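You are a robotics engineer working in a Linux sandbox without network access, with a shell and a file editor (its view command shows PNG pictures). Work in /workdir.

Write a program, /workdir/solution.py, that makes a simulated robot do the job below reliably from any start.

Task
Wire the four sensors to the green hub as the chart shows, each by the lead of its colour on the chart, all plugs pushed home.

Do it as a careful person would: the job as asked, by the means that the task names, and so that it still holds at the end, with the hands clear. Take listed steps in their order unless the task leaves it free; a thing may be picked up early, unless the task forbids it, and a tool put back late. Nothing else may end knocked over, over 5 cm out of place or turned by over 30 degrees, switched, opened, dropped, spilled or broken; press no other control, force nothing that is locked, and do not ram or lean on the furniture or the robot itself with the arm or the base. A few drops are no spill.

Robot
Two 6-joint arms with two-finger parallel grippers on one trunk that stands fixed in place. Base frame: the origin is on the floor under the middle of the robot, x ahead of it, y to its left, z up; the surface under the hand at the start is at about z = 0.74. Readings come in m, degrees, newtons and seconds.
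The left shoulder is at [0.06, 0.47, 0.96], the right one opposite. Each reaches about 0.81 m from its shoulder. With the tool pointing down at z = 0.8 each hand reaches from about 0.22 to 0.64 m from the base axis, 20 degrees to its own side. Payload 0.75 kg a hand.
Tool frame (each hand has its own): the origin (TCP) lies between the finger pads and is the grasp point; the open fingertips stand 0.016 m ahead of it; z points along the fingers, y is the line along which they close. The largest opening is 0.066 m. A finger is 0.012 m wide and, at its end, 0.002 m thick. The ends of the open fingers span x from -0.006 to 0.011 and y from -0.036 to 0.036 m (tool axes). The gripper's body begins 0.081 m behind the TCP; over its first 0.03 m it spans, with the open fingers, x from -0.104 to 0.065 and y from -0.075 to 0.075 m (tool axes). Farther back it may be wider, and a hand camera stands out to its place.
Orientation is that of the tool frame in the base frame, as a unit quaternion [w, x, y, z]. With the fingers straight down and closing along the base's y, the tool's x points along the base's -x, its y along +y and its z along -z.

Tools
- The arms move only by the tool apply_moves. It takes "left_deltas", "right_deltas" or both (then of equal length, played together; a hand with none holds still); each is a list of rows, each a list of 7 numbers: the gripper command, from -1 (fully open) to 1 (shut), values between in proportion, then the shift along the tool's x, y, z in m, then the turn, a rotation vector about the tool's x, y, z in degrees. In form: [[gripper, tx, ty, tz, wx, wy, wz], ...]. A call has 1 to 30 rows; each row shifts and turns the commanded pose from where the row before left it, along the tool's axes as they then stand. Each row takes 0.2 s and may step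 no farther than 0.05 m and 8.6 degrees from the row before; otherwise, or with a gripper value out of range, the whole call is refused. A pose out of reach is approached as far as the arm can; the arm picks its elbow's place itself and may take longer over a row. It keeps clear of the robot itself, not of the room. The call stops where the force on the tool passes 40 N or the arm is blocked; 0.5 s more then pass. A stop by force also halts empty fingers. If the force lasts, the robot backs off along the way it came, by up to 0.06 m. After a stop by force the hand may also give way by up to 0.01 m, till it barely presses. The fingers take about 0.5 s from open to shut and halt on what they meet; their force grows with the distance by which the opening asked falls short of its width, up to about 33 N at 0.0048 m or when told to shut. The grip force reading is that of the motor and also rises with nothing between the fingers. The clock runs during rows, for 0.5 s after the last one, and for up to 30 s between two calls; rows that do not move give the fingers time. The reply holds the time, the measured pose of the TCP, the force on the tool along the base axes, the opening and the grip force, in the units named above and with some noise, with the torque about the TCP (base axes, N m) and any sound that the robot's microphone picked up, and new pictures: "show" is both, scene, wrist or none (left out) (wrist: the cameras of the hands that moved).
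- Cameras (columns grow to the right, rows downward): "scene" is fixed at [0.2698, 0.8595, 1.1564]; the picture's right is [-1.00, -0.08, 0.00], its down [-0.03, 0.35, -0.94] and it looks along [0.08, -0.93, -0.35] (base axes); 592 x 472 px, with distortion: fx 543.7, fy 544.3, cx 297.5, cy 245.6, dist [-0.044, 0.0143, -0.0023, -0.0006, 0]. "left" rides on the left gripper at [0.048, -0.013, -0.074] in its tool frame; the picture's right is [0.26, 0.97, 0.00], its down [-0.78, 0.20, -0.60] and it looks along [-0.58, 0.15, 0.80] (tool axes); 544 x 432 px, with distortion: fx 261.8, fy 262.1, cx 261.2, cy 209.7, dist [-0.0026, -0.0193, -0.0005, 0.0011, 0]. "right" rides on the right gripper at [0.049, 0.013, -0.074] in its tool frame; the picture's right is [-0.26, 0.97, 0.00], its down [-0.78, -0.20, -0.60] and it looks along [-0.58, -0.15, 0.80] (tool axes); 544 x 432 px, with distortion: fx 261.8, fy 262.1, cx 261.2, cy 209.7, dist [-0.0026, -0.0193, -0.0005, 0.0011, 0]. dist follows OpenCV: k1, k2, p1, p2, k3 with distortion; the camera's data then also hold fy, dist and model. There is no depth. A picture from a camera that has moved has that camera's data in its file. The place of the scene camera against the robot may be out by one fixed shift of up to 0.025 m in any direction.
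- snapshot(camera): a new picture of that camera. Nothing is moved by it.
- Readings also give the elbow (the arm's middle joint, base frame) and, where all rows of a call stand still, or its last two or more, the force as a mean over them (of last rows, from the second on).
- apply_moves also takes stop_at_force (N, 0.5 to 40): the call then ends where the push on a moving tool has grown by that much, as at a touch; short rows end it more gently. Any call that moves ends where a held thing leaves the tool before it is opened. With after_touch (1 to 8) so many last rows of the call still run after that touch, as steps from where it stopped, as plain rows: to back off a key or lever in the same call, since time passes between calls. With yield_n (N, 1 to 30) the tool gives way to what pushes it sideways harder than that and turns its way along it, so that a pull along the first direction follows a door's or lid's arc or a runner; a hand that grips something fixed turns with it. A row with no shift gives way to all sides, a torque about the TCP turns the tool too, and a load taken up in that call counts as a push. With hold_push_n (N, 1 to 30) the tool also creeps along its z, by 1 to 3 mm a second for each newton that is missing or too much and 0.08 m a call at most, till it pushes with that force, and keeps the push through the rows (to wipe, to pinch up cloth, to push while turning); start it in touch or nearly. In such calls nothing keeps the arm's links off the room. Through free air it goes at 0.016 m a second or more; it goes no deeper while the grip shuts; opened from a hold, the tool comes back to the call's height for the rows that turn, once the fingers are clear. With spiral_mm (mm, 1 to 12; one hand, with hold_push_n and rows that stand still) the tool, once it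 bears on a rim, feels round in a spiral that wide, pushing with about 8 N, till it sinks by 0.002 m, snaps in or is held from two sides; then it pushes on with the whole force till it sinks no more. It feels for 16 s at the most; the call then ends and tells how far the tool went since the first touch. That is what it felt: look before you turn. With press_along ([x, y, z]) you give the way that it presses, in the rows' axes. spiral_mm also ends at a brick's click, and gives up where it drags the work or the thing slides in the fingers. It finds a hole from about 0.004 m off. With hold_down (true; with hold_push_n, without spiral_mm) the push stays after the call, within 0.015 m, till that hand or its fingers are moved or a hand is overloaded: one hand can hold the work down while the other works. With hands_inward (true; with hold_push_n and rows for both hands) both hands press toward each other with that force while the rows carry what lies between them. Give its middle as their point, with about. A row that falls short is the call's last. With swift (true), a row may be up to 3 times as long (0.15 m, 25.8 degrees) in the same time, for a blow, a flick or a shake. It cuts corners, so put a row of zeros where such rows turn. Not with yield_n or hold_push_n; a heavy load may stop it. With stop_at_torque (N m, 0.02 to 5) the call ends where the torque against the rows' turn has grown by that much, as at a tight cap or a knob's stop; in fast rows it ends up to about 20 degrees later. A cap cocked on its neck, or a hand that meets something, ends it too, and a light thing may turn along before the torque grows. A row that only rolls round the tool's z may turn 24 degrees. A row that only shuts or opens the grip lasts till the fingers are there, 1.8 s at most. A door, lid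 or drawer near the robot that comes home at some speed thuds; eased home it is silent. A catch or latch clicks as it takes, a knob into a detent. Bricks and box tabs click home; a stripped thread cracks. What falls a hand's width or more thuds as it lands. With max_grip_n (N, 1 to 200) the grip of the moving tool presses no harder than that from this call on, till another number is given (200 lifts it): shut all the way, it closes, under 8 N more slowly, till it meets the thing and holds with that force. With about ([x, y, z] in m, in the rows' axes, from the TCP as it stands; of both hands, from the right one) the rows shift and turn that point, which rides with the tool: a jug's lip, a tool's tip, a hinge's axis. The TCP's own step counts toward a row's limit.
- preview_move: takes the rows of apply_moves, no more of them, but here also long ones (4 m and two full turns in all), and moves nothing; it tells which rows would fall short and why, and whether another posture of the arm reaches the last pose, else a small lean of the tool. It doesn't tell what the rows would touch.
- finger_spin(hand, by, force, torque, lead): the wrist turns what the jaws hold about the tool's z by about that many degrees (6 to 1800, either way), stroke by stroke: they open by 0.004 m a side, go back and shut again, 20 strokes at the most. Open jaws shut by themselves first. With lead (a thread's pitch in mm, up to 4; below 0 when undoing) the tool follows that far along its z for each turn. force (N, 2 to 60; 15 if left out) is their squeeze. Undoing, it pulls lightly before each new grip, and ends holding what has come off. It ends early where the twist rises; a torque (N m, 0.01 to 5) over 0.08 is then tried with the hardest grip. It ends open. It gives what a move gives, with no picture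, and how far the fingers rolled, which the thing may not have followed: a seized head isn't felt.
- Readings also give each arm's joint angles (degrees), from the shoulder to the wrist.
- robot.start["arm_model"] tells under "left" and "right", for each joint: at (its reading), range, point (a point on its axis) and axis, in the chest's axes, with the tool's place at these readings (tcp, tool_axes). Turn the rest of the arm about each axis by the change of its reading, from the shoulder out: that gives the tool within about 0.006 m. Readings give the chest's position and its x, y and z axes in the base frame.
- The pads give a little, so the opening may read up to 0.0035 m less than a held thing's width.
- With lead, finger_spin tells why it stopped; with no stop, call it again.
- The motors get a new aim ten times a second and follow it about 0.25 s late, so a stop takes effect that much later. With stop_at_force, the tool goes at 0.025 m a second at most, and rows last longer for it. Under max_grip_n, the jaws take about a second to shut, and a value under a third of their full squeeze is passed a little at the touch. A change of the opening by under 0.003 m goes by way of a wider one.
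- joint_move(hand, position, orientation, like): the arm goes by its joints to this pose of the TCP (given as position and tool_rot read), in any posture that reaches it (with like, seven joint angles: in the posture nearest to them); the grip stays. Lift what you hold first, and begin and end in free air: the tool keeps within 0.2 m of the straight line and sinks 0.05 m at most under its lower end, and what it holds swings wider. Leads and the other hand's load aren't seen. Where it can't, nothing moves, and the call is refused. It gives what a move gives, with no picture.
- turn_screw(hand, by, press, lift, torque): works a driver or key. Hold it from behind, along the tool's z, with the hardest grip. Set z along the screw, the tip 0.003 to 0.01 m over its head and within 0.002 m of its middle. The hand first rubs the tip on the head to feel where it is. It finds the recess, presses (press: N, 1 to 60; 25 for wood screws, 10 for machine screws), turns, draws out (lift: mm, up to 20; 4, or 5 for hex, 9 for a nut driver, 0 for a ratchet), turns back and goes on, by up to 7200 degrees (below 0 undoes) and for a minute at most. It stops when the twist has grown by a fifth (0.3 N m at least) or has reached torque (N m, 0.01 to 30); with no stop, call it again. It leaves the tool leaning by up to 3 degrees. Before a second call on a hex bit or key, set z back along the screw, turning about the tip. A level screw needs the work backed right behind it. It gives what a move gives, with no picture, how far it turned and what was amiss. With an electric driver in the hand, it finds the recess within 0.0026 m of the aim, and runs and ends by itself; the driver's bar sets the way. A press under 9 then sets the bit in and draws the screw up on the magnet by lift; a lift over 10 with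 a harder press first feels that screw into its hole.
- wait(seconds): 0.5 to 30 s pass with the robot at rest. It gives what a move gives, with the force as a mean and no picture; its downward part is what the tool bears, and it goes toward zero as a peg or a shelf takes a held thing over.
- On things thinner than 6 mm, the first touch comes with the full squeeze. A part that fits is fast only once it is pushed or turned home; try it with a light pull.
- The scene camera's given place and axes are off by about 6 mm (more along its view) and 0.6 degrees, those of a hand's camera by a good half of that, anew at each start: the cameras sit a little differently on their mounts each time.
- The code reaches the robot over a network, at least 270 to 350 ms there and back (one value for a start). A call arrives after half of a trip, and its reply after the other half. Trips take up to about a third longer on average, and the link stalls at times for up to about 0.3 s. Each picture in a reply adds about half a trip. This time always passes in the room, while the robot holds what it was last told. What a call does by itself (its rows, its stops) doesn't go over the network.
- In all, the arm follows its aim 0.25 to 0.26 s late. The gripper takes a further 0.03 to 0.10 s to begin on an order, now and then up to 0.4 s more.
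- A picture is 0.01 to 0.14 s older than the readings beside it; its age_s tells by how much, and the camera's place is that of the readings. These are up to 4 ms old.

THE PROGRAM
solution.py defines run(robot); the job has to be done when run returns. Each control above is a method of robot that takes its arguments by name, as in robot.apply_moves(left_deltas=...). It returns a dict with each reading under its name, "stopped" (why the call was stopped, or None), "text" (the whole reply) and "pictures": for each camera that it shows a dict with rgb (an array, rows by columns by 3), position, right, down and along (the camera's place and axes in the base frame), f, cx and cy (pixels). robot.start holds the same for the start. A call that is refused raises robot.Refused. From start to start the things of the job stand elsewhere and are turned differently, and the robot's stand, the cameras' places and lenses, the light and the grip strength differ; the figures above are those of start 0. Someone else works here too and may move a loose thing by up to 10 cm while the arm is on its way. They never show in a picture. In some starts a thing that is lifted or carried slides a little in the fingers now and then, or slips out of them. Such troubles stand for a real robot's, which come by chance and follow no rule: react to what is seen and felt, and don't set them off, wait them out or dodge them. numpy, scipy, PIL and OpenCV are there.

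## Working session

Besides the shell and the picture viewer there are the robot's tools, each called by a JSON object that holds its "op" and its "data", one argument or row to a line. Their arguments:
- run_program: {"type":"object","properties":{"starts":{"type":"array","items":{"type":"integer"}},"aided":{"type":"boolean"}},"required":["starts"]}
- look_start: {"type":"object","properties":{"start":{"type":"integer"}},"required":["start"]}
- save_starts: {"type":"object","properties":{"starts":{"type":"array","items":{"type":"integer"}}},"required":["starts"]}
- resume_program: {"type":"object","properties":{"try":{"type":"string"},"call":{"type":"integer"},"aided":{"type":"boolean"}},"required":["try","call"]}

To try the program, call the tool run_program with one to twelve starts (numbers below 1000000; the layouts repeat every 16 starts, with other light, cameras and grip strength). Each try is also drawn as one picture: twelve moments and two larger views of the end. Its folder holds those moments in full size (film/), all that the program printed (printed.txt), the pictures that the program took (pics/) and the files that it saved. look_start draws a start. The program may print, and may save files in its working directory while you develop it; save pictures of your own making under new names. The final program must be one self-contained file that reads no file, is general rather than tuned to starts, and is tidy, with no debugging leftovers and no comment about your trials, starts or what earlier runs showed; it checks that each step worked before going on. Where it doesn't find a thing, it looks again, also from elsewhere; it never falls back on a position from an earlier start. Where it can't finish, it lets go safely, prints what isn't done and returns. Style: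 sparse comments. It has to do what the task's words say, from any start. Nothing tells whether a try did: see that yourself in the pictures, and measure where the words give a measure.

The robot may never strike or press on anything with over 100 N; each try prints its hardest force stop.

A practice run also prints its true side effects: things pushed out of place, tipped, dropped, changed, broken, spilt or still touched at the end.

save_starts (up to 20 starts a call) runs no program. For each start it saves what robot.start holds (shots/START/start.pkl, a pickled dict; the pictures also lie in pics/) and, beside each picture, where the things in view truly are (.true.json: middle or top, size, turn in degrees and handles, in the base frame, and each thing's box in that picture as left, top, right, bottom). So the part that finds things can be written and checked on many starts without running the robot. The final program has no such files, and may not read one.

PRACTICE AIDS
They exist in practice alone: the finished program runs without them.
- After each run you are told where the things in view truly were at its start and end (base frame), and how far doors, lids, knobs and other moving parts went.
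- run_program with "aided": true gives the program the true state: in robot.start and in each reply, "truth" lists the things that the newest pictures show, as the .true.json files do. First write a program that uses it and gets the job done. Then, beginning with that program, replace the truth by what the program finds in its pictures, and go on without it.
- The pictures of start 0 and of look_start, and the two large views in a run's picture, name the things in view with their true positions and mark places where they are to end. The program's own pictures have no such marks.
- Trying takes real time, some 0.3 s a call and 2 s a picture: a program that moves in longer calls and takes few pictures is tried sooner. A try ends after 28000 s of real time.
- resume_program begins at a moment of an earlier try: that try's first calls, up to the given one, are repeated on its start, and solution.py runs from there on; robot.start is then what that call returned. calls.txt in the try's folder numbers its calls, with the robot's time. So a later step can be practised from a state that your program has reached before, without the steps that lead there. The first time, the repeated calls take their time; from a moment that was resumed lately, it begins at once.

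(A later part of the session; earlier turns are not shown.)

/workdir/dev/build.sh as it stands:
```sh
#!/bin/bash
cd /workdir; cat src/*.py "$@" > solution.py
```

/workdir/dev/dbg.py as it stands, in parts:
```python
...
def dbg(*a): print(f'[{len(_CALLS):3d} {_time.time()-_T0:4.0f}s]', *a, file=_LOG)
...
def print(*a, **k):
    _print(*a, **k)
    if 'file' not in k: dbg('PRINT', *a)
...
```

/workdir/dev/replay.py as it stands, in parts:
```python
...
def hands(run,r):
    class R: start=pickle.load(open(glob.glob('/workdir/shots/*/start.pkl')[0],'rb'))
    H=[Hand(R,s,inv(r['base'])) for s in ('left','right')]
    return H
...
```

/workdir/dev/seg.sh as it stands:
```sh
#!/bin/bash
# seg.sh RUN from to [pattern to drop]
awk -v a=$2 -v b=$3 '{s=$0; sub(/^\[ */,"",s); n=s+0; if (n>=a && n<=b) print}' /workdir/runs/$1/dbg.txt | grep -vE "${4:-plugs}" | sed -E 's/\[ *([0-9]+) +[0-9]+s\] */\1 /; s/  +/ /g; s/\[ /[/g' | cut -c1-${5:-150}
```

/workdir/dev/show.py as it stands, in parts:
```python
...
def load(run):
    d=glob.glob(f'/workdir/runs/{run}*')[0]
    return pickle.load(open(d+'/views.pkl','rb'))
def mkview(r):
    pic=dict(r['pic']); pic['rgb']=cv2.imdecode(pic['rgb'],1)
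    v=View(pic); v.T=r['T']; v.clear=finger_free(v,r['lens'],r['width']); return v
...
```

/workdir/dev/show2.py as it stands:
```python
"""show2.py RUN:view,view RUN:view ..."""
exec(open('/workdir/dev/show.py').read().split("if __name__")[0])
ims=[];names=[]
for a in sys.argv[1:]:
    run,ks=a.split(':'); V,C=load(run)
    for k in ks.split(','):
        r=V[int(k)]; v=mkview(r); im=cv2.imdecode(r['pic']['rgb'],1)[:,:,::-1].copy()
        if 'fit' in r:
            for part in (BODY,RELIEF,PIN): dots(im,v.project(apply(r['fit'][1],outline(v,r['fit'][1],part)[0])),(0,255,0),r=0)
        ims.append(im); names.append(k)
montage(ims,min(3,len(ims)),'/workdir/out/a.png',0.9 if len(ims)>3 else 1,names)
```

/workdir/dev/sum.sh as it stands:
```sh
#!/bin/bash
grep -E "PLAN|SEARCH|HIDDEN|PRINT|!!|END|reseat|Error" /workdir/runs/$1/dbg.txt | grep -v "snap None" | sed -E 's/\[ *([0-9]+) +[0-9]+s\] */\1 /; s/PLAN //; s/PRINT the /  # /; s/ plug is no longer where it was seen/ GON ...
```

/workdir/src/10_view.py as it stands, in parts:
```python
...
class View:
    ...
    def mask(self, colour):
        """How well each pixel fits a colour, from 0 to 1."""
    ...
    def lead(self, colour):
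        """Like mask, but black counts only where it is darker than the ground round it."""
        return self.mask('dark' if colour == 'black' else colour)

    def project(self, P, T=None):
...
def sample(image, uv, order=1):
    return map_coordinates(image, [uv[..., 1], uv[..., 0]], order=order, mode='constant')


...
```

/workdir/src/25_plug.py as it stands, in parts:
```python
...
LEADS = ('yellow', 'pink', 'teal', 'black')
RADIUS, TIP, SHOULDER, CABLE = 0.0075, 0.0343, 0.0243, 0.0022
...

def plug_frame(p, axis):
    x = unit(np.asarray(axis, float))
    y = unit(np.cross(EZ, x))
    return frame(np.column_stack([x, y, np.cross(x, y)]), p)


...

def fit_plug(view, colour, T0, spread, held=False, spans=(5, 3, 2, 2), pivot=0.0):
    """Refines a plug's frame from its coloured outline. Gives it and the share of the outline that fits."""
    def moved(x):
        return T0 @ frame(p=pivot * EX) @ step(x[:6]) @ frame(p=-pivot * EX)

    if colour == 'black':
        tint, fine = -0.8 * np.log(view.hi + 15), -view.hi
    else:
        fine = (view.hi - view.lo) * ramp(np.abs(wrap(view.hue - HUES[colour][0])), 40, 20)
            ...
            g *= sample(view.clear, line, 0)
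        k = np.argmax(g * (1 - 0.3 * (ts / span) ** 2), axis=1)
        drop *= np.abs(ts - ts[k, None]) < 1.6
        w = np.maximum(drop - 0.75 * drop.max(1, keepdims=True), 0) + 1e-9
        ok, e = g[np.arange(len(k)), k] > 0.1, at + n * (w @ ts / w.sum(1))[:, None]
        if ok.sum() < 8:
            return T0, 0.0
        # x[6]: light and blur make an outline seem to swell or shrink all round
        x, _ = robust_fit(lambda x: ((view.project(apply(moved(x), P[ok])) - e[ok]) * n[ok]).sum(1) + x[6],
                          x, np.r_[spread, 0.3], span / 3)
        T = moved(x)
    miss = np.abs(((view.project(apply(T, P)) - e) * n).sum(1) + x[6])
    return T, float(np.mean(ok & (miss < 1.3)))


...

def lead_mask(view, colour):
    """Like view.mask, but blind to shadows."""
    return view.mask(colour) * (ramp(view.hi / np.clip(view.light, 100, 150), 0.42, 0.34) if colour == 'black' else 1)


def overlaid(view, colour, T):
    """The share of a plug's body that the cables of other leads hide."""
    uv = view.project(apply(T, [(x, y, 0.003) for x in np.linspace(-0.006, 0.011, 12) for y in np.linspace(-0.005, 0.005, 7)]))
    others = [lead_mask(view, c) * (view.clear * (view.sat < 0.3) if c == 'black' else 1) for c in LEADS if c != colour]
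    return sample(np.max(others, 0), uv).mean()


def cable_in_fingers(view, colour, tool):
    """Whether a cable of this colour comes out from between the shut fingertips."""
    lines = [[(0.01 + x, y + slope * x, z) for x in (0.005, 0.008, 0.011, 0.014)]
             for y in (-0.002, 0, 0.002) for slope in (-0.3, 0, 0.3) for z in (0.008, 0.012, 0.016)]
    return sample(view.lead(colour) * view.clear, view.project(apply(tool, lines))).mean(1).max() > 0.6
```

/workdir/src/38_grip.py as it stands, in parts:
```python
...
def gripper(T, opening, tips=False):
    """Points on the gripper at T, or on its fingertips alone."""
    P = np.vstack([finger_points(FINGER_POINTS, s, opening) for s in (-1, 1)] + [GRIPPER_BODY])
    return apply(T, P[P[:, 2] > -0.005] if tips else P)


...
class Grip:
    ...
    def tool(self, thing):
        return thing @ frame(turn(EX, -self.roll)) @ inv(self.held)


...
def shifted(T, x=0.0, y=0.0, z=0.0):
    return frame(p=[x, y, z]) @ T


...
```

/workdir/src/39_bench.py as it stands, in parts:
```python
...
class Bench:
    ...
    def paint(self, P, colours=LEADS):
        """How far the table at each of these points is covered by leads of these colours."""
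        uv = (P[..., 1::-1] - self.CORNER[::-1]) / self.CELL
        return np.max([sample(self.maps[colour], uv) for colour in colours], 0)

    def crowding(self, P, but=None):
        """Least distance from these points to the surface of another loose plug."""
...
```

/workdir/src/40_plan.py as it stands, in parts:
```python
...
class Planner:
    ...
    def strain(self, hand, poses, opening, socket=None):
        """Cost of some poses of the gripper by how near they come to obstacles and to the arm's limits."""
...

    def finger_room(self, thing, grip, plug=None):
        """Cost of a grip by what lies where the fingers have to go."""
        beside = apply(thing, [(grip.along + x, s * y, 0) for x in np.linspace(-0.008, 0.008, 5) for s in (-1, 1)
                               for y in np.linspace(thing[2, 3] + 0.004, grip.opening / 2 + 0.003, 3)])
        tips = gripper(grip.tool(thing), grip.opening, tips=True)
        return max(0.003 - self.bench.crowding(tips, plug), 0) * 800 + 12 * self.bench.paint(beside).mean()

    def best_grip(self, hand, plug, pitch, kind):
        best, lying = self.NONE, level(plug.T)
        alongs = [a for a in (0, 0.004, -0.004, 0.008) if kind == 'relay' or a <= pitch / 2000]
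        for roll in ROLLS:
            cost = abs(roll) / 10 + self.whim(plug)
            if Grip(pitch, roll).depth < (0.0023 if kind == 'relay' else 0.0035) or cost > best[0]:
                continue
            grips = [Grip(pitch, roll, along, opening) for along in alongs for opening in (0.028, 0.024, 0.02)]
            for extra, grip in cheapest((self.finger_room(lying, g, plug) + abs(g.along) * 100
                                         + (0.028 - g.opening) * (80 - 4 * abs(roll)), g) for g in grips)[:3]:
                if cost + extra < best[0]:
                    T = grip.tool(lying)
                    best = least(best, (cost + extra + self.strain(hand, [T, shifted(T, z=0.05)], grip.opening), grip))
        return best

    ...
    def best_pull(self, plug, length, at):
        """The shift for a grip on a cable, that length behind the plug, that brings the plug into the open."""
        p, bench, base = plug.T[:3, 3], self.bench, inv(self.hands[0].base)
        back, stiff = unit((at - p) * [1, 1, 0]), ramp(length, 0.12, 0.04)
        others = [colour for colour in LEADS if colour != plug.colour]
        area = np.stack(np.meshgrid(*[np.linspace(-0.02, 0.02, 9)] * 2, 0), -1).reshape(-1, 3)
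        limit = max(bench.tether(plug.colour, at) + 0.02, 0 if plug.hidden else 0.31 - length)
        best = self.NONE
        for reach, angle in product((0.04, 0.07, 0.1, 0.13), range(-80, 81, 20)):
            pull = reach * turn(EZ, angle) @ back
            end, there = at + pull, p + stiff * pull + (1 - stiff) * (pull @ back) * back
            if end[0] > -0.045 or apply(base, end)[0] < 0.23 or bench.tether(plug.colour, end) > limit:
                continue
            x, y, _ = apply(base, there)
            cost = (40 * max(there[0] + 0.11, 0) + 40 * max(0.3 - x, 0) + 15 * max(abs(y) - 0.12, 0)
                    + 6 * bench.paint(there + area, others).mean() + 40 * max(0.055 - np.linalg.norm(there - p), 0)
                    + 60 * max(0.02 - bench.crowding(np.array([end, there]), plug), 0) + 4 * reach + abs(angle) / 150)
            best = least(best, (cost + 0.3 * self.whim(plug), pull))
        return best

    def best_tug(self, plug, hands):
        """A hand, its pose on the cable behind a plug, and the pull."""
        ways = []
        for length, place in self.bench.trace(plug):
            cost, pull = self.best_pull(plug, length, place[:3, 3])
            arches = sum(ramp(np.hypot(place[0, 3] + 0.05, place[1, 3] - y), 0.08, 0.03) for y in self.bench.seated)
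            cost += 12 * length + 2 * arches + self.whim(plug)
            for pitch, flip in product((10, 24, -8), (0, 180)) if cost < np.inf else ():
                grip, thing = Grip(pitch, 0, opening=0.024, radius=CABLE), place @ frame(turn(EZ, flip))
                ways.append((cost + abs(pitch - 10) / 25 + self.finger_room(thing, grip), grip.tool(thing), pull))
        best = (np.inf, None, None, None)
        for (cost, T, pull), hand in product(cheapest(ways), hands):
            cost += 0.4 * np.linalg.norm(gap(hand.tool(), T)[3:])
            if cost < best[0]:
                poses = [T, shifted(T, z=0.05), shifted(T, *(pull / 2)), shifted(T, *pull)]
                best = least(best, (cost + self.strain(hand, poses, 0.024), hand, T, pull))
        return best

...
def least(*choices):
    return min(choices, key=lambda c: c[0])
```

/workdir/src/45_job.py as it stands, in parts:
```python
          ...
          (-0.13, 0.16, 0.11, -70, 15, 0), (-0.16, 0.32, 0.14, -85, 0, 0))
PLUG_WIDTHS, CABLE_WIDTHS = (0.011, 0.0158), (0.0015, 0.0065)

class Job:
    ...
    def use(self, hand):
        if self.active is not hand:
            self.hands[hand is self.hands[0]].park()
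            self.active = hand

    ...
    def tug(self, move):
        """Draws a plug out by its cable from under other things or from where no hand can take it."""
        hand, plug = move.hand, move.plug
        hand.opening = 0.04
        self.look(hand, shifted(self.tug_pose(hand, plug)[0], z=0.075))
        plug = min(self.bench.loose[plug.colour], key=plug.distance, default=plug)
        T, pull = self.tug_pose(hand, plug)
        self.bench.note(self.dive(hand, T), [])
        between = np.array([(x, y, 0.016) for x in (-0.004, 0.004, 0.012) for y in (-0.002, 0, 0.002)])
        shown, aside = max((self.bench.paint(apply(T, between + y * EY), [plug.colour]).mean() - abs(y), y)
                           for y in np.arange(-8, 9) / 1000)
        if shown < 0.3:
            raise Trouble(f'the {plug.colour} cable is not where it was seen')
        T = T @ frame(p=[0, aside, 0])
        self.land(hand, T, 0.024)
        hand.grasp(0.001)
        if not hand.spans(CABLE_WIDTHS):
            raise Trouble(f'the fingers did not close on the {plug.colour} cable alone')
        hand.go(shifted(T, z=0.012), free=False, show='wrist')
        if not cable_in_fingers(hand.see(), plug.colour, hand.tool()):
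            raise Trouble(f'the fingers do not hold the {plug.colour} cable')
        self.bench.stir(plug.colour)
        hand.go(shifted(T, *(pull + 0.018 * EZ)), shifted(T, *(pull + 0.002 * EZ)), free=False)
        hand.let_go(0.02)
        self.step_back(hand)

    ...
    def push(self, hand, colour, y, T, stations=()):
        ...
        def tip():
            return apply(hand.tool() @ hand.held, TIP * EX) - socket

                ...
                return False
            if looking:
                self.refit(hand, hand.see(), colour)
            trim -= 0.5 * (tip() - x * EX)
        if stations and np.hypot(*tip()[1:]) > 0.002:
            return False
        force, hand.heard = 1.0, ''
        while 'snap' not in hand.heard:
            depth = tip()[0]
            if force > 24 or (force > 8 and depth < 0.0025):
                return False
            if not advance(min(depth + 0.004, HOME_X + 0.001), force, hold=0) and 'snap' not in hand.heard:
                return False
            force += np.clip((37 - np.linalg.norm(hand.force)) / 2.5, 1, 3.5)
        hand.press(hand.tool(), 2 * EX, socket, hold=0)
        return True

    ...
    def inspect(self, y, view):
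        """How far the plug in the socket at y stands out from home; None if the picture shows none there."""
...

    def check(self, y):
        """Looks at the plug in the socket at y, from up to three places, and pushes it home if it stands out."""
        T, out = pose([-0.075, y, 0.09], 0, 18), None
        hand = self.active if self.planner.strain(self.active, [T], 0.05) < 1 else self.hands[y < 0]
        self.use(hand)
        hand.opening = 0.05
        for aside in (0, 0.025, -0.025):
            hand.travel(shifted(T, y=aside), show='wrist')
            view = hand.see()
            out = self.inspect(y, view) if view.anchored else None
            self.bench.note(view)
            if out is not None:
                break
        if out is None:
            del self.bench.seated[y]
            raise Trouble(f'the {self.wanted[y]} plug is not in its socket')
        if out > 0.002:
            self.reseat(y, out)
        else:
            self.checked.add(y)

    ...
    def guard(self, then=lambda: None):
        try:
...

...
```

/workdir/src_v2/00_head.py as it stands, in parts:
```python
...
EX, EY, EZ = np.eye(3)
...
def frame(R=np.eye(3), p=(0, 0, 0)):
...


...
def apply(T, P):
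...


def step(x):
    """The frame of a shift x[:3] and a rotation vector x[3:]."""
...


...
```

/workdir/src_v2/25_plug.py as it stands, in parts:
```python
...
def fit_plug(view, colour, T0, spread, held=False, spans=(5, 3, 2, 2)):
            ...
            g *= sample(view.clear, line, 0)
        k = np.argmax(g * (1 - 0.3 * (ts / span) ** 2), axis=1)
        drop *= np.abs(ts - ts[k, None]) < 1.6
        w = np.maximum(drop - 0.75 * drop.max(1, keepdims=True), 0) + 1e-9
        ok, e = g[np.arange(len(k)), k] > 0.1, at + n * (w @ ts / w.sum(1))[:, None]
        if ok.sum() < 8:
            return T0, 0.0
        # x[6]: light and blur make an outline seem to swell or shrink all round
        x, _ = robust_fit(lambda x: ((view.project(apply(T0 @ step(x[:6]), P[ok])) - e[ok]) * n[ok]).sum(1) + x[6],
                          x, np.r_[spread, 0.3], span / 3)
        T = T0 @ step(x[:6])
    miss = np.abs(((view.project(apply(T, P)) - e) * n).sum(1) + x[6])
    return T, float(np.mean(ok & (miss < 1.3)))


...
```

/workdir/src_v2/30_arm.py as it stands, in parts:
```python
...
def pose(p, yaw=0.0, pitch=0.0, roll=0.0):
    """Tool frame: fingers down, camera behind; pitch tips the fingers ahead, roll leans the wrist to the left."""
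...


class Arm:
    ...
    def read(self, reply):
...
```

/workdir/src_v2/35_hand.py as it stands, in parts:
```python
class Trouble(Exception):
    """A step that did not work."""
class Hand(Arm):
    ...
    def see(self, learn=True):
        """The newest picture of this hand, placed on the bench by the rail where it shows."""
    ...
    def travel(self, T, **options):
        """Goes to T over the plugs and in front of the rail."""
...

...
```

```bash
cd /workdir && python - <<'E'
p='src/25_plug.py'; s=open(p).read()
s=s.replace(", pivot=0.0):","):").replace('''    def moved(x):
        return T0 @ frame(p=pivot * EX) @ step(x[:6]) @ frame(p=-pivot * EX)

''','').replace("apply(moved(x), P[ok])","apply(T0 @ step(x[:6]), P[ok])").replace("T = moved(x)","T = T0 @ step(x[:6])")
s=s[:s.index("def cable_in_fingers")]+'''def pinched(view, tool):
    """The leads whose cables come out from between the shut fingers."""
    lines = [[(np.interp(z, (-0.03, 0.016), (0.018, 0.01)) + x, y + slope * x, z) for x in (0.003, 0.006, 0.009, 0.012)]
             for y in (-0.002, 0, 0.002) for slope in (-0.3, 0, 0.3) for z in np.arange(0.016, -0.025, -0.004)]
    uv = view.project(apply(tool, lines))
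    return [colour for colour in LEADS if sample(view.lead(colour) * view.clear, uv).mean(1).max() > 0.7]
'''
open(p,'w').write(s)
p='src/45_job.py'; s=open(p).read()
s=s.replace('''        if not cable_in_fingers(hand.see(), plug.colour, hand.tool()):
            raise Trouble(f'the fingers do not hold the {plug.colour} cable')''','''        if pinched(hand.see(), hand.tool()) != [plug.colour]:
            raise Trouble(f'the fingers do not hold the {plug.colour} cable alone')''')
s=s.replace("(0.0015, 0.0065)","(0.0015, 0.005)")
s=s.replace("        hand = self.active if self.planner.strain(self.active, [T], 0.05) < 1 else self.hands[y < 0]\n","        hand = min(self.hands, key=lambda h: self.planner.strain(h, [shifted(T, y=-0.025 * h.sign)], 0.05) + (h is not self.active))\n")
s=s.replace('''            depth = tip()[0]
''','''            depth = tip()[0]
            trim[1:] -= 0.3 * tip()[1:] * (depth > 0.004)
''')
open(p,'w').write(s)
p='src/40_plan.py'; s=open(p).read()
a=s.index("    def finger_room"); b=s.index("    def best_grip")
s=s[:a]+'''    def finger_room(self, thing, grip, plug):
        """Cost of a grip on a plug or its cable by what lies where the fingers have to go, or between them."""
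        xs = grip.along + np.linspace(-0.008, 0.008, 5)
        ys = np.linspace(thing[2, 3] + 0.004, grip.opening / 2 + 0.003, 3)
        beside, between = (apply(thing, list(product(xs, across, [0]))) for across in (np.r_[ys, -ys], (-0.002, 0.002)))
        tips = gripper(grip.tool(thing), grip.opening, tips=True)
        return (max(0.003 - self.bench.crowding(tips, plug if thing[2, 3] > CABLE else None), 0) * 800
                + 12 * self.bench.paint(beside).mean() + 8 * self.bench.paint(between, others(plug.colour)).mean())

'''+s[b:]
s=s.replace("self.finger_room(thing, grip), grip.tool","self.finger_room(thing, grip, plug), grip.tool")
s=s.replace("        others = [colour for colour in LEADS if colour != plug.colour]\n","").replace("bench.paint(there + area, others)","bench.paint(there + area, others(plug.colour))")
s=s.replace("plug if thing[2, 3] > CABLE else None","plug")
open(p,'w').write(s)
p='src/25_plug.py'; s=open(p).read()
s=s.replace('''def plug_frame(p, axis):''','''def others(colour):
    return [lead for lead in LEADS if lead != colour]


def plug_frame(p, axis):''')
s=s.replace('''    others = [lead_mask(view, c) * (view.clear * (view.sat < 0.3) if c == 'black' else 1) for c in LEADS if c != colour]
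    return sample(np.max(others, 0), uv).mean()''','''    masks = [lead_mask(view, c) * (view.clear * (view.sat < 0.3) if c == 'black' else 1) for c in others(colour)]
    return sample(np.max(masks, 0), uv).mean()''')
open(p,'w').write(s)
E
cat > dev/exp.py <<'E'

# ---- experiment: other places to inspect from
_wire = Job.wire
def _w(self):
    _wire(self)
    for y in sorted(self.bench.seated, key=lambda y: -y * self.active.sign):
        for name in 'BCD':
            def T(h):
                return {'B': pose([-0.04, y, 0.09], -60 * h.sign, 15), 'C': pose([-0.025, y, 0.09], 0, 8, 18 * h.sign), 'D': pose([-0.04, y - 0.01 * h.sign, 0.085], -35 * h.sign, 12, 8 * h.sign)}[name]
            c, hand = least(*[(self.planner.strain(h, [T(h)], 0.06) + (h is not self.active), h) for h in self.hands])
            if c == np.inf: dbg('EXP', name, y, 'noreach'); continue
            with self.guard():
                self.use(hand); hand.opening = 0.06; hand.travel(T(hand), show='wrist'); v = hand.see()
                r = self.inspect(y, v); dbg('EXP', name, y, v.no, v.anchored and len(v.edges), r and round(r * 1e3, 1))
Job.wire = _w
E
python - <<'E'
exec(open('/workdir/dev/show.py').read().split("if __name__")[0])
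import re
for run in ('014_start19','014_start27'):
    V,C=load(run)
    for k,r in enumerate(V):
        if r['width']<0.007: v=mkview(r); print(run,k,round(r['width']*1e3,1),pinched(v,r['tool']))
# hook check with the local-contrast black mask
for run in ('013_start27','013_start31','014_start27','014_start19','013_start17'):
    V,C=load(run); o=[]
    for k,r in enumerate(V):
        if r['held'] is not None and V[k-1]['held'] is None:
            v=mkview(r); T=r['tool']@r['held']; uv=v.project(apply(T,[(x,0,0.003) for x in (-0.008,0,0.008)]))
            c=r['fit'][0] if 'fit' in r else max(LEADS,key=lambda c:sample(v.mask(c),uv).mean())
            a=overlaid(v,c,T); lm=lead_mask; lead_mask=lambda v,c:v.lead(c); b=overlaid(v,c,T); lead_mask=lm
            o.append(f'{a:.2f}/{b:.2f}')
    print(*o)
E
dev/build.sh dev/dbg.py dev/exp.py
```

```text
014_start19 67 2.4 ['yellow', 'teal', 'black']
014_start19 102 3.4 ['pink']
014_start27 57 2.8 ['teal']
014_start27 90 5.5 ['yellow', 'teal']
014_start27 94 3.1 ['yellow', 'teal']
014_start27 104 0.3 []
014_start27 110 3.3 ['teal']
014_start27 170 2.5 ['teal']
0.00/0.00 0.00/0.00 0.00/0.00 0.00/0.00 0.00/0.00 0.00/0.00 0.00/0.00 0.00/0.00 0.00/0.00 0.09/0.09 0.10/0.10 0.06/0.06 0.00/0.00
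0.00/0.00 0.00/0.00 0.00/0.00 0.00/0.00 0.00/0.00 0.00/0.00 0.00/0.00 0.00/0.00 0.00/0.00 0.00/0.00 0.00/0.00
0.00/0.00 0.00/0.00 0.00/0.00 0.00/0.00 0.00/0.00 0.00/0.00 0.00/0.00 0.00/0.00 0.00/0.00 0.00/0.00 0.00/0.00 0.00/0.00 0.00/0.00 0.00/0.00 0.00/0.00
0.00/0.00 0.00/0.00 0.00/0.00 0.00/0.00 0.00/0.00 0.00/0.00 0.00/0.00 0.00/0.00 0.00/0.00 0.00/0.00 0.00/0.00
0.00/0.00 0.00/0.00 0.00/0.00 0.00/0.00 0.00/0.00 0.00/0.00 0.00/0.00 0.00/0.00 0.00/0.00
```

```bash
cd /workdir && python - <<'E'
p='src/25_plug.py'; s=open(p).read()
a=s.index("def lead_mask"); b=s.index("def overlaid")
s=s[:a]+s[b:]
s=s.replace("lead_mask(view, c)","view.lead(c)")
open(p,'w').write(s)
E
dev/build.sh dev/dbg.py dev/exp.py; grep -c lead_mask solution.py; python dev/show2.py 014_start19:65,66,67 && python - <<'E'
import cv2
im=cv2.imread('/workdir/out/a.png'); cv2.imwrite('/workdir/out/a.png',cv2.resize(im,None,fx=0.8,fy=0.8,interpolation=cv2.INTER_AREA))
E
dev/seg.sh 014_start19 204 218 "plugs|grasp 0.0(02|28)" 110
```

```text
0
204 go [-140. -9.7 110. ] [-25. 5. -0.] err [-1. 1. -2.] [-0.1 -0.2 0.6] F [-7. -14.8 0.1] w 65.6
204 view 64 right edges 228 corr [0. -0.1 -0.6]
204 PLAN tug l pink -149,1 h-74 f0 y21 
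206 go [-120.9 -317.2 241.4] [-1.2 -0. -0. ] err [-0.1 0.8 5.3] [-1.1 -0.9 -0.5] F [0. 0.2 -8.4] w 65.6
206 tugpose [-156.8 28.9 17.6] [-68.7 10. -0. ] pull [49.3 49.7 0. ]
207 go [-156.8 28.9 92.6] [-68.7 10. -0. ] err [1.6 2.3 -10.1] [-0.4 1.5 -0.4] F [-7.9 18.1 1.3] w 39.8
207 view 65 left edges 115 corr [-0.4 0.1 -0.3]
207 tugpose [-160.6 40. 17.6] [-73. 10. -0.] pull [49. 50. 0.]
209 go [-161.7 43.6 38.6] [-73. 10. -0.] err [0.3 -3.1 0.8] [-0. -0.5 0.3] F [-3.9 6.9 4.9] w 1.6
210 view 66 left edges 63 corr [0.1 0. -0.3]
211 go [-161.2 41.9 28.6] [-73. 10. -0.] err [-0.1 2.3 -1.7] [-0.3 0.3 -0.4] F [-2.2 6.3 4.9] w 23.6
212 go [-160.6 40. 17.6] [-73. 10. -0.] err [0.6 -1.5 3.4] [-0. -0. -0.1] F [-6.3 15.3 6.2] w 23.3
213 grasp 0.001 w 2.5
214 go [-160.6 40. 29.6] [-73. 10. -0.] err [0.1 3.5 -0.9] [-0.1 0.7 0.1] F [0.9 -3. -6.4] w 2.4
214 view 67 left edges False corr [0.1 0. -0.3]
215 go [-111.6 90. 19.6] [-73. 10. -0.] err [-1. -1.3 2.9] [0.4 -0.5 0.3] F [-0.6 -0.5 6.7] w 2.4
216 grasp 0.02 w 19.6
217 go [-113.7 93.9 52.2] [-73.3 10.4 0.1] err [-0.1 0.1 2. ] [0. -0. -0.1] F [7.2 -13.8 -7.2] w 19.6
218 go [-113.8 94. 90. ] [-73.2 10.5 0.1] err [0.7 0.3 1.3] [0. 0.1 -0.2] F [-0.8 2.1 -9.1] w 50.8
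218 view 68 left edges 126 corr [-0.2 0.2 -0.7]
218 SEARCH pink 0
218 survey
```

View /workdir/out/a.png

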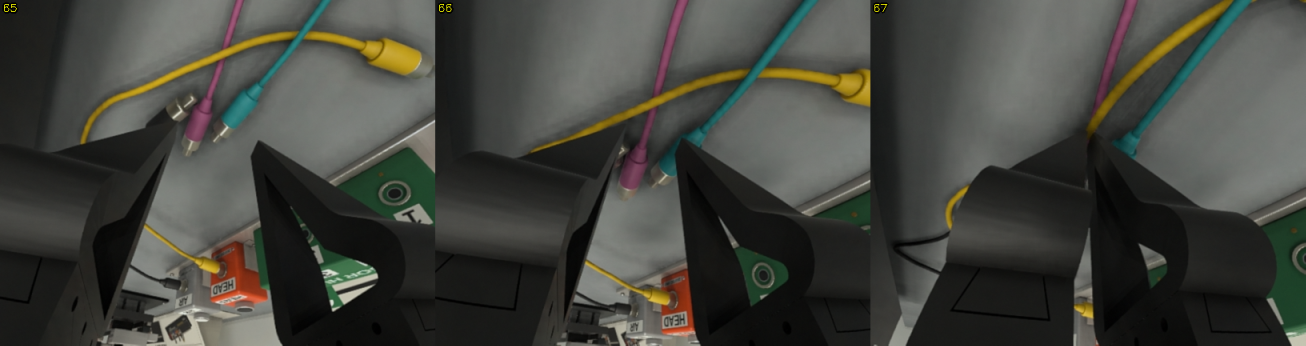

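```bash
cd /workdir && python - <<'E'
p='src/25_plug.py'; s=open(p).read()
s=s[:s.index("def pinched")]+'''def pinched(view, tool):
    """The leads whose cables come out from between the shut fingers."""
    lines = [[(x0 + x, y + slope * x, z) for x in np.linspace(0, reach, 5)]
             for z in np.arange(0.016, -0.025, -0.002) for y in (-0.002, 0, 0.002) for slope in (-0.3, 0, 0.3)
             for x0, reach in [(0.012, 0.012) if z > 0.009 else (0.012 - z / 6, 0.006)]]
    uv = view.project(apply(tool, lines))
    masks = {lead: view.lead(lead) * (view.clear * view.mask(lead) if lead == 'black' else 1) for lead in LEADS}
    print({k:sample(m, uv).mean(1).max().round(2) for k,m in masks.items()})
    return [lead for lead in LEADS if sample(masks[lead], uv).mean(1).max() > 0.7]
'''
open(p,'w').write(s)
exec(open('/workdir/dev/show.py').read().split("if __name__")[0])
np.set_printoptions(legacy='1.25')
for run in ('014_start19','014_start27'):
    V,C=load(run)
    for k,r in enumerate(V):
        if r['width']<0.007: v=mkview(r); print(run,k,round(r['width']*1e3,1),pinched(v,r['tool']))
E
sed -i '/print({k:sample/d' src/25_plug.py; dev/build.sh dev/dbg.py dev/exp.py
```

```text
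{'yellow': 1.0, 'pink': 0.53, 'teal': 0.2, 'black': 0.71}
014_start19 67 2.4 ['yellow', 'black']
{'yellow': 0.0, 'pink': 1.0, 'teal': 0.0, 'black': 0.19}
014_start19 102 3.4 ['pink']
{'yellow': 0.0, 'pink': 0.0, 'teal': 1.0, 'black': 0.0}
014_start27 57 2.8 ['teal']
{'yellow': 1.0, 'pink': 0.0, 'teal': 1.0, 'black': 0.84}
014_start27 90 5.5 ['yellow', 'teal', 'black']
{'yellow': 1.0, 'pink': 0.0, 'teal': 1.0, 'black': 0.39}
014_start27 94 3.1 ['yellow', 'teal']
{'yellow': 0.0, 'pink': 0.0, 'teal': 0.0, 'black': 0.05}
014_start27 104 0.3 []
{'yellow': 0.0, 'pink': 0.0, 'teal': 1.0, 'black': 0.22}
014_start27 110 3.3 ['teal']
{'yellow': 0.0, 'pink': 0.0, 'teal': 1.0, 'black': 0.17}
014_start27 170 2.5 ['teal']
```

{"op": "run_program", "data": {
  "starts": [34,36,37,38]
}}

```text
start 34: the program ran to its end; ended at 927 s after 330 calls; force stops 0; side effects: none; picture: runs/015_start34/film.png
truly, at the start (base frame, m): pink lead middle [0.356, 0.376, 0.743]; pink plug middle [0.318, 0.245, 0.748], turned 173.0 degrees; pink plug middle [0.366, 0.24, 0.748], turned 11.0 degrees; teal lead middle [0.426, -0.122, 0.743]; teal plug middle [0.42, 0.015, 0.748], turned 170.0 degrees; teal plug middle [0.468, 0.007, 0.748], turned -9.0 degrees; yellow lead middle [0.406, 0.265, 0.743]; yellow plug middle [0.406, 0.126, 0.748], turned 26.0 degrees; yellow plug middle [0.45, 0.146, 0.748], turned 26.0 degrees; black lead middle [0.337, -0.115, 0.743]; black plug middle [0.293, 0.013, 0.748], turned -170.0 degrees; black plug middle [0.34, 0.023, 0.748], turned 11.0 degrees
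truly, at the end (base frame, m): pink lead middle [0.417, 0.227, 0.761]; pink plug middle [0.504, 0.345, 0.782], turned -100.0 degrees; pink plug middle [0.504, 0.111, 0.782], turned -94.0 degrees; teal lead middle [0.441, 0.142, 0.762]; teal plug middle [0.504, 0.028, 0.782], turned -91.0 degrees; teal plug middle [0.504, 0.245, 0.782], turned 89.0 degrees; yellow lead middle [0.458, 0.087, 0.764]; yellow plug middle [0.504, 0.153, 0.782], turned -73.0 degrees; yellow plug middle [0.504, -0.065, 0.782], turned -85.0 degrees; black lead middle [0.403, -0.051, 0.764]; black plug middle [0.504, -0.165, 0.782], turned -100.0 degrees; black plug middle [0.504, 0.069, 0.783], turned -101.0 degrees; trial cell middle [0.399, -0.454, 0.756], turned -90.0 degrees; trial cell middle [0.399, -0.496, 0.756], turned -90.0 degrees; round lot divider middle [0.399, -0.538, 0.756], turned -90.0 degrees; sliding gripper head middle [0.555, -0.468, 0.828], slid to 0.0 (shut 0.0, open 0.149)
truly, parts that move: sliding gripper head slides from 0 (shut) to 149 (open) mm: 0 at the start, 0 to 0 on the way, 0 at the end
the yellow plug is no longer where it was seen
All eight plugs are home.

start 36: the program ran to its end; ended at 1896 s after 622 calls; force stops 1, the hardest at 40 N; side effects: none; picture: runs/015_start36/film.png
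truly, at the start (base frame, m): pink lead middle [0.269, 0.104, 0.743]; pink plug middle [0.284, -0.031, 0.747], turned -163.0 degrees; pink plug middle [0.33, -0.017, 0.747], turned -163.0 degrees; teal lead middle [0.413, -0.321, 0.744]; teal plug middle [0.409, -0.187, 0.747], turned 173.0 degrees; teal plug middle [0.454, -0.189, 0.748], turned 168.0 degrees; yellow lead middle [0.395, 0.178, 0.743]; yellow plug middle [0.395, 0.042, 0.748], turned 17.0 degrees; yellow plug middle [0.442, 0.05, 0.748], turned 11.0 degrees; black lead middle [0.354, -0.363, 0.744]; black plug middle [0.311, -0.229, 0.747], turned 9.0 degrees; black plug middle [0.361, -0.232, 0.747], turned 10.0 degrees
truly, at the end (base frame, m): pink lead middle [0.408, 0.075, 0.765]; pink plug middle [0.504, 0.195, 0.782], turned -93.0 degrees; teal lead middle [0.456, -0.066, 0.78]; teal plug middle [0.504, 0.094, 0.782], turned 94.0 degrees; teal plug middle [0.504, -0.121, 0.782], turned 82.0 degrees; yellow lead middle [0.384, -0.1, 0.76]; black lead middle [0.413, -0.186, 0.768]; black plug middle [0.504, -0.314, 0.782], turned -87.0 degrees; trial cell middle [0.399, -0.604, 0.756], turned -90.0 degrees; trial cell middle [0.399, -0.646, 0.756], turned -90.0 degrees; sliding gripper head middle [0.555, -0.618, 0.828], slid to 0.0 (shut 0.0, open 0.149); round lot divider middle [0.399, -0.688, 0.756], turned -90.0 degrees; trial cell middle [0.399, -0.73, 0.756], turned -90.0 degrees; grooved cell tray middle [0.399, -0.73, 0.744], turned -90.0 degrees
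truly, parts that move: sliding gripper head slides from 0 (shut) to 149 (open) mm: 0 at the start, 0 to 0 on the way, 0 at the end; brown mailer right inner wall turns from 90 (shut) to 0 (open) degrees: -0 at the start, -0 to -0 on the way, -0 at the end; brown mailer right front ear turns from 90 (shut) to 0 (open) degrees: -0 at the start, -0 to -0 on the way, -0 at the end; brown mailer right outer wall turns from 90 (shut) to 0 (open) degrees: -0 at the start, -0 to -0 on the way, -0 at the end; brown mailer right back ear turns from 90 (shut) to 0 (open) degrees: 0 at the start, 0 to 0 on the way, 0 at the end
the pink plug does not sit well in the fingers
the right hand was stopped: stopped in row 3 (right hand): the force on the tool passed its limit at 40 N (the readings are from after the stop); the commanded pose is now the measured one
the fingers did not close on the teal cable alone
the pink plug is no longer where it was seen
the fingers did not close on the teal cable alone
the teal cable cannot be gripped
the fingers did not close on the teal cable alone
the teal plug cannot be gripped where it lies now
the fingers did not close on the teal cable alone
the teal cable is not where it was seen
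the teal cable is not where it was seen
the teal cable cannot be gripped
the teal plug cannot be gripped where it lies now
the teal plug is not in its socket
the teal plug is no longer where it was seen
the teal cable is not where it was seen
the teal cable is not where it was seen
All eight plugs are home.

start 37: the program ran to its end; ended at 5510 s after 2781 calls; force stops 46, the hardest at 40 N; side effects: sw teal lead a on the floor; sw teal lead b on the floor; sw black lead a on the floor; sw black lead b on the floor; picture: runs/015_start37/film.png
truly, at the start (base frame, m): pink lead middle [0.257, 0.22, 0.738]; pink plug middle [0.293, 0.088, 0.747], turned -153.0 degrees; pink plug middle [0.336, 0.11, 0.747], turned -153.0 degrees; teal lead middle [0.472, -0.337, 0.743]; teal plug middle [0.416, -0.213, 0.748], turned -164.0 degrees; teal plug middle [0.462, -0.2, 0.748], turned 16.0 degrees; yellow lead middle [0.375, 0.14, 0.743]; yellow plug middle [0.411, 0.008, 0.748], turned 33.0 degrees; yellow plug middle [0.454, 0.029, 0.748], turned 26.0 degrees; black lead middle [0.275, -0.269, 0.743]; black plug middle [0.28, -0.133, 0.748], turned -12.0 degrees; black plug middle [0.327, -0.143, 0.748], turned -5.0 degrees; sliding gripper head middle [0.555, -0.618, 0.828], slid to 0.0 (shut 0.0, open 0.149); trial cell middle [0.399, -0.604, 0.756], turned -90.0 degrees; wiring chart middle [0.745, -0.107, 0.873], turned -89.0 degrees; trial cell middle [0.399, -0.646, 0.756], turned -90.0 degrees
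truly, at the end (base frame, m): pink lead middle [0.392, 0.058, 0.766]; pink plug middle [0.504, -0.081, 0.782], turned -90.0 degrees; pink plug middle [0.504, 0.195, 0.782], turned -89.0 degrees; yellow lead middle [0.26, -0.107, 0.741]; yellow plug middle [0.383, -0.16, 0.747], turned -88.0 degrees; yellow plug middle [0.354, 0.013, 0.748], turned 174.0 degrees; black plug middle [0.247, -0.113, 0.008], turned 44.0 degrees; trial cell middle [0.399, -0.604, 0.756], turned -90.0 degrees; trial cell middle [0.399, -0.646, 0.756], turned -90.0 degrees; sliding gripper head middle [0.555, -0.618, 0.828], slid to 0.0 (shut 0.0, open 0.149); round lot divider middle [0.399, -0.688, 0.756], turned -90.0 degrees; trial cell middle [0.399, -0.73, 0.756], turned -90.0 degrees; grooved cell tray middle [0.399, -0.73, 0.744], turned -90.0 degrees
truly, parts that move: sliding gripper head slides from 0 (shut) to 149 (open) mm: 0 at the start, 0 to 0 on the way, 0 at the end; brown mailer right inner wall turns from 90 (shut) to 0 (open) degrees: -0 at the start, -0 to -0 on the way, -0 at the end; brown mailer right front ear turns from 90 (shut) to 0 (open) degrees: -0 at the start, -0 to -0 on the way, -0 at the end; brown mailer right outer wall turns from 90 (shut) to 0 (open) degrees: -0 at the start, -0 to -0 on the way, -0 at the end; brown mailer right wall top turns from 90 (shut) to 0 (open) degrees: -0 at the start, -0 to -0 on the way, -0 at the end
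 was seen
the teal plug is no longer where it was seen
the yellow plug does not go into its socket
the yellow plug does not go into its socket
the teal plug is no longer where it was seen
the black plug does not go into its socket
the teal plug is no longer where it was seen
the yellow plug does not go into its socket
the yellow plug does not go into its socket
the black plug does not go into its socket
the teal plug is no longer where it was seen
the teal cable cannot be gripped
the yellow cable cannot be gripped
the black plug is no longer where it was seen
the yellow plug is no longer where it was seen
the pink plug is no longer where it was seen
the teal plug is no longer where it was seen
the yellow cable cannot be gripped
the yellow plug is no longer where it was seen
the teal plug is no longer where it was seen
the black plug does not go into its socket
the yellow plug does not go into its socket
the yellow plug does not go into its socket
the teal cable cannot be gripped
the teal plug is no longer where it was seen
the yellow plug does not go into its socket
the fingers did not close on the yellow cable alone
the yellow plug does not go into its socket
the fingers did not close on the yellow cable alone
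the yellow plug does not go into its socket
the yellow plug does not go into its socket
the yellow plug does not go into its socket
the yellow plug does not go into its socket
the right hand was stopped: None
the yellow plug does not go into its socket
the yellow plug does not go into its socket
the yellow plug does not go into its socket
the yellow plug does not go into its socket
the right hand was stopped: None
the yellow plug does not go into its socket
the yellow plug does not go into its socket
the yellow plug does not go into its socket
the yellow plug does not go into its socket
the fingers did not close on the yellow cable alone
the yellow plug does not go into its socket
the yellow plug does not go into its socket
the yellow plug does not go into its socket
Not done: the yellow lead is not plugged into the orange sensor.
Not done: the pink plug in the black sensor was not seen to be home.
Not done: the teal lead is not plugged into the blue sensor.
Not done: the black lead is not plugged into the grey sensor.
Not done: the yellow lead is not plugged into hub port 1.
Not done: the pink plug in hub port 2 was not seen to be home.
Not done: the teal lead is not plugged into hub port 4.
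Not done: the black lead is not plugged into hub port 3.

start 38: the program ran to its end; ended at 3033 s after 1036 calls; force stops 2, the hardest at 40 N; side effects: none; picture: runs/015_start38/film.png
truly, at the start (base frame, m): pink lead middle [0.322, 0.168, 0.743]; pink plug middle [0.291, 0.035, 0.748], turned 177.0 degrees; pink plug middle [0.339, 0.033, 0.748], turned -1.0 degrees; teal lead middle [0.481, -0.26, 0.746]; teal plug middle [0.431, -0.137, 0.748], turned -163.0 degrees; teal plug middle [0.476, -0.122, 0.748], turned 18.0 degrees; yellow lead middle [0.466, 0.158, 0.743]; yellow plug middle [0.398, 0.043, 0.748], turned -24.0 degrees; yellow plug middle [0.441, 0.023, 0.748], turned -25.0 degrees; black lead middle [0.395, -0.291, 0.743]; black plug middle [0.306, -0.187, 0.748], turned -150.0 degrees; black plug middle [0.348, -0.163, 0.748], turned -151.0 degrees
truly, at the end (base frame, m): pink lead middle [0.385, 0.127, 0.762]; pink plug middle [0.504, 0.011, 0.782], turned 90.0 degrees; pink plug middle [0.504, 0.245, 0.782], turned -92.0 degrees; teal lead middle [0.315, 0.115, 0.719]; teal plug middle [0.236, 0.116, 0.54], turned -88.0 degrees; teal plug middle [0.504, 0.145, 0.781], turned 88.0 degrees; yellow lead middle [0.384, -0.058, 0.76]; yellow plug middle [0.504, -0.165, 0.782], turned -95.0 degrees; yellow plug middle [0.504, 0.053, 0.782], turned -117.0 degrees; black lead middle [0.385, -0.149, 0.762]; black plug middle [0.504, -0.031, 0.783], turned 97.0 degrees; black plug middle [0.504, -0.265, 0.782], turned 82.0 degrees; trial cell middle [0.399, -0.554, 0.756], turned -90.0 degrees; trial cell middle [0.399, -0.596, 0.756], turned -90.0 degrees; sliding gripper head middle [0.555, -0.568, 0.828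], slid to 0.0 (shut 0.0, open 0.149); round lot divider middle [0.399, -0.638, 0.756], turned -90.0 degrees
truly, parts that move: sliding gripper head slides from 0 (shut) to 149 (open) mm: 0 at the start, 0 to 0 on the way, 0 at the end; brown mailer right inner wall turns from 90 (shut) to 0 (open) degrees: -0 at the start, -0 to -0 on the way, -0 at the end; brown mailer right front ear turns from 90 (shut) to 0 (open) degrees: -0 at the start, -0 to -0 on the way, -0 at the end; brown mailer right wall top turns from 90 (shut) to 0 (open) degrees: -0 at the start, -0 to -0 on the way, -0 at the end
e fingers did not close on the teal cable alone
the fingers did not close on the teal cable alone
the fingers did not close on the teal cable alone
the fingers did not close on the teal cable alone
the fingers did not close on the teal cable alone
the teal cable cannot be gripped
the teal cable is not where it was seen
the teal cable is not where it was seen
the fingers did not close on the teal cable alone
the fingers did not close on the teal cable alone
the fingers did not close on the teal cable alone
the fingers did not close on the teal cable alone
the fingers did not close on the teal cable alone
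the fingers did not close on the teal cable alone
the teal cable is not where it was seen
the teal cable is not where it was seen
the fingers did not close on the teal cable alone
the fingers did not close on the teal cable alone
the fingers did not close on the teal cable alone
the fingers did not close on the teal cable alone
the fingers did not close on the teal cable alone
the fingers did not close on the teal cable alone
the fingers did not close on the teal cable alone
the fingers did not close on the teal cable alone
the fingers did not close on the teal cable alone
the fingers did not close on the teal cable alone
the teal cable is not where it was seen
the fingers did not close on the teal cable alone
the teal cable cannot be gripped
the teal cable is not where it was seen
the fingers did not close on the teal cable alone
the teal cable is not where it was seen
the fingers did not close on the teal cable alone
the teal cable is not where it was seen
the fingers did not close on the teal cable alone
the fingers did not close on the teal cable alone
the fingers did not close on the teal cable alone
the fingers did not close on the teal cable alone
the fingers did not close on the teal cable alone
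the fingers did not close on the teal cable alone
the teal cable is not where it was seen
the fingers did not close on the teal cable alone
Not done: the yellow plug in the orange sensor was not seen to be home.
Not done: the pink plug in the black sensor was not seen to be home.
Not done: the teal plug in the blue sensor was not seen to be home.
Not done: the black plug in the grey sensor was not seen to be home.
Not done: the yellow plug in hub port 1 was not seen to be home.
Not done: the pink plug in hub port 2 was not seen to be home.
Not done: the teal lead is not plugged into hub port 4.
Not done: the black plug in hub port 3 was not seen to be home.
```

View /workdir/runs/015_start38/film.png

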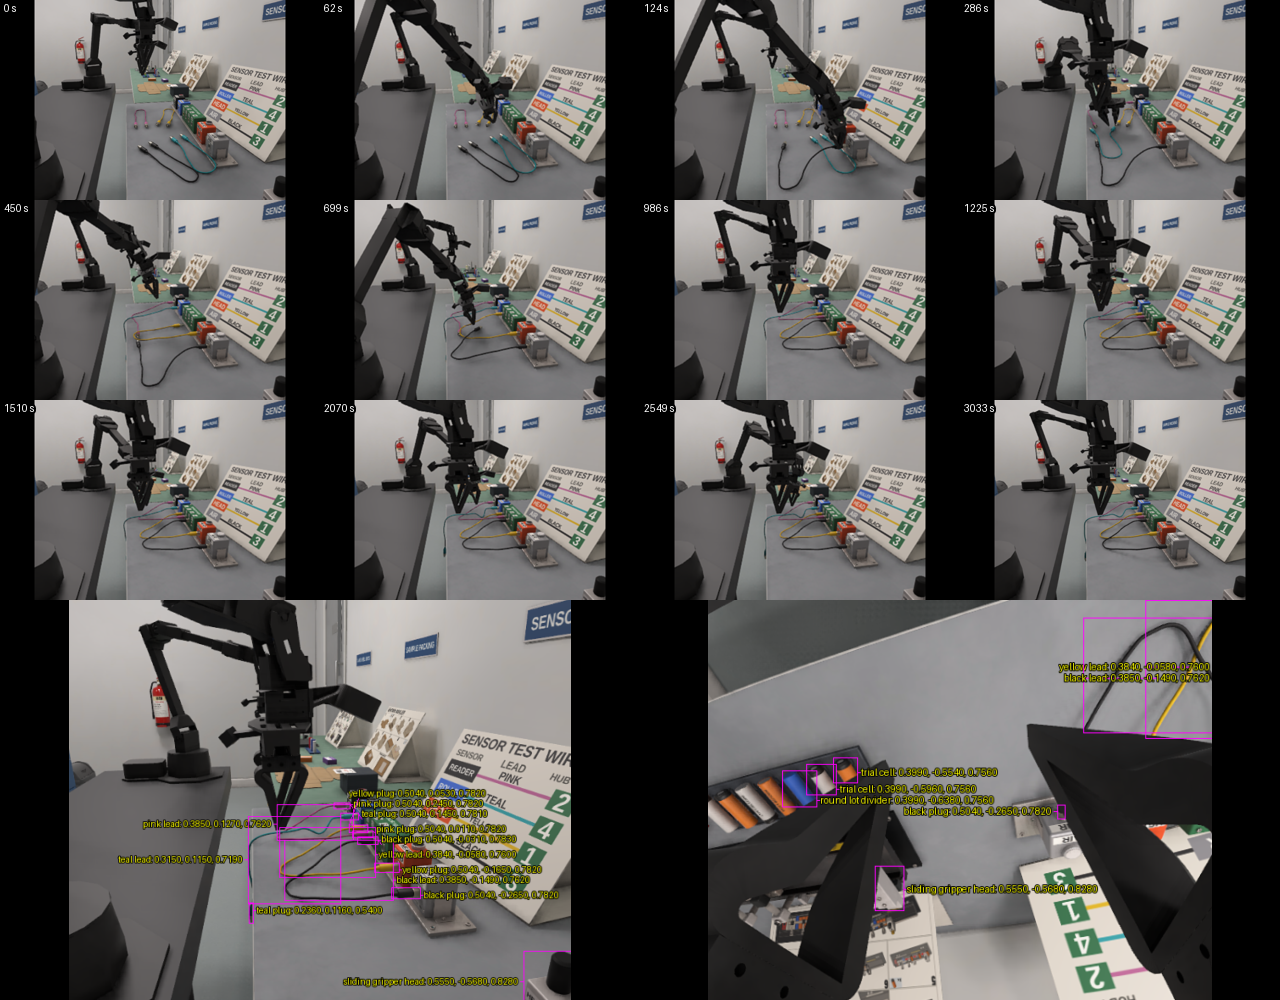

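```bash
cd /workdir && dev/sum.sh 015_start38 80 | head -32; echo; dev/sum.sh 015_start37 80 | head -12; grep "view " runs/015_start37/dbg.txt | head -12 | cut -c14-80; grep -h EXP runs/015_start3[46]/dbg.txt | awk '{a[$(NF-4)]=a[$(NF-4)] " " $NF "(" $(NF-1) ")"} END {for (k in a) print k, a[k]}'
```

```text
15 connect r black -170,-160 h121 f0 y-255 p18 r0 a0 o28
42 connect l pink -181,51 h-92 f0 y255 p18 r0 a0 o28
71 relay r teal -43,-116 h108 f0 y155 p-12 r18 a-4 o28
86 connect l teal -156,-12 h65 f0 y155 p10 r10 a0 o28
115 relay l yellow -120,62 h-115 f0 y-155 p10 r0 a0 o28
128 connect r yellow -146,-22 h-18 f0 y-155 p18 r0 a0 o28
157 SEARCH yellow 0
158 SEARCH teal 0
163 SEARCH teal 1
171 HIDDEN teal [-266.8  112.4    7.5] h161 el0
172 connect l yellow -46,6 h3 f0 y63 p18 r10 a-4 o28
199 connect r black -228,-146 h92 f0 y-21 p26 r0 a0 o28
245 !! None stopped in row 1 (right hand): the force on the tool passed its limi
266 !! None stopped in row 4 (right hand): the force on the tool passed its limi
266   # right hand was stopped: stopped in row 4 (right hand): the force on the 
272 connect l pink -234,49 h-78 f0 y21 p26 r0 a-4 o20
275   # pink GONE
276 connect l pink -216,-29 h-96 f0 y21 p26 r0 a0 o28
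303 tug r black -139,-17 h47 f0 y-21 
317 connect r black -183,-76 h58 f0 y-21 p18 r0 a0 o28
344 SEARCH teal 2
351 HIDDEN teal [-170.8  117.5    7.5] h-176 el0
353 SEARCH teal 3
361 HIDDEN teal [-116.   193.     7.5] h27 el0
365 SEARCH teal 4
372 HIDDEN teal [-56.8 187.3   7.5] h28 el0
376 SEARCH teal 5
383 HIDDEN teal False
383 SEARCH teal 6
391 HIDDEN teal [-272.1  135.8    7.5] h85 el0
393 SEARCH teal 7
401 HIDDEN teal False

14 connect r black -242,-35 h78 f0 y-255 p18 r0 a0 o28
43 !! None stopped in row 1 (right hand): the force on the tool passed its limit
62 !! None stopped in row 1 (right hand): the force on the tool passed its limit
81 !! None stopped in row 1 (right hand): the force on the tool passed its limit
82   # black plug does not go into its socket
87 connect l pink -188,176 h-63 f0 y255 p18 r0 a0 o28
116 connect r black -146,-53 h1 f0 y-255 p10 r0 a0 o28
145 !! None stopped in row 1 (right hand): the force on the tool passed its limi
164 !! None stopped in row 1 (right hand): the force on the tool passed its limi
188   # black plug does not go into its socket
193 relay l yellow -69,137 h-65 f0 y-155 p10 r0 a0 o28
196   # yellow GONE
  view 0 left edges 398 corr [ 0.1 -0.   0.1]
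  view 1 left edges 242 corr [0.3 0.1 0.3]
  view 2 left edges 152 corr [ 0.1 -0.5  0.3]
  view 3 left edges 165 corr [-0.   0.2 -0.1]
  view 4 left edges 43 corr [-0.1  0.1  0. ]
  view 5 right edges 115 corr [ 0.4 -0.1 -0.2]
  view 6 right edges 191 corr [ 6.2  1.4 -4. ]
  view 7 right edges 141 corr [ 0.7  1.7 -1.4]
  view 8 right edges 89 corr [ 0.4  0.4 -0.5]
  view 9 right edges 53 corr [-1.2 -2.2  1.4]
  view 10 right edges False corr [-0.9 -1.8  1.8]
  view 11 right edges False corr [-0.8 -1.7  1.7]
B  -0.6(113) -0.8(148) -1.0(180) -1.0(218) -0.6(191) -0.3(205) -0.6(167) -0.3(129) 0.0(123) -0.7(169) 0.6(202) -0.3(188) -0.3(200) -1.0(169) -0.6(159) -0.4(127)
C  -0.6(120) -0.6(162) -0.9(142) -1.1(169) -0.7(152) -0.4(169) -0.6(165) -0.4(144) -0.2(116) -0.6(186) 0.4(165) -0.6(169) -0.4(160) -0.9(139) -0.5(134) -0.4(121)
D  -0.6(100) -0.6(106) -0.9(161) -1.1(154) -0.4(159) -0.5(176) -0.7(132) -0.3(110) -0.1(98) -0.7(110) 0.9(155) -0.5(168) -0.2(138) -1.0(142) -0.5(118) -0.4(112)
```

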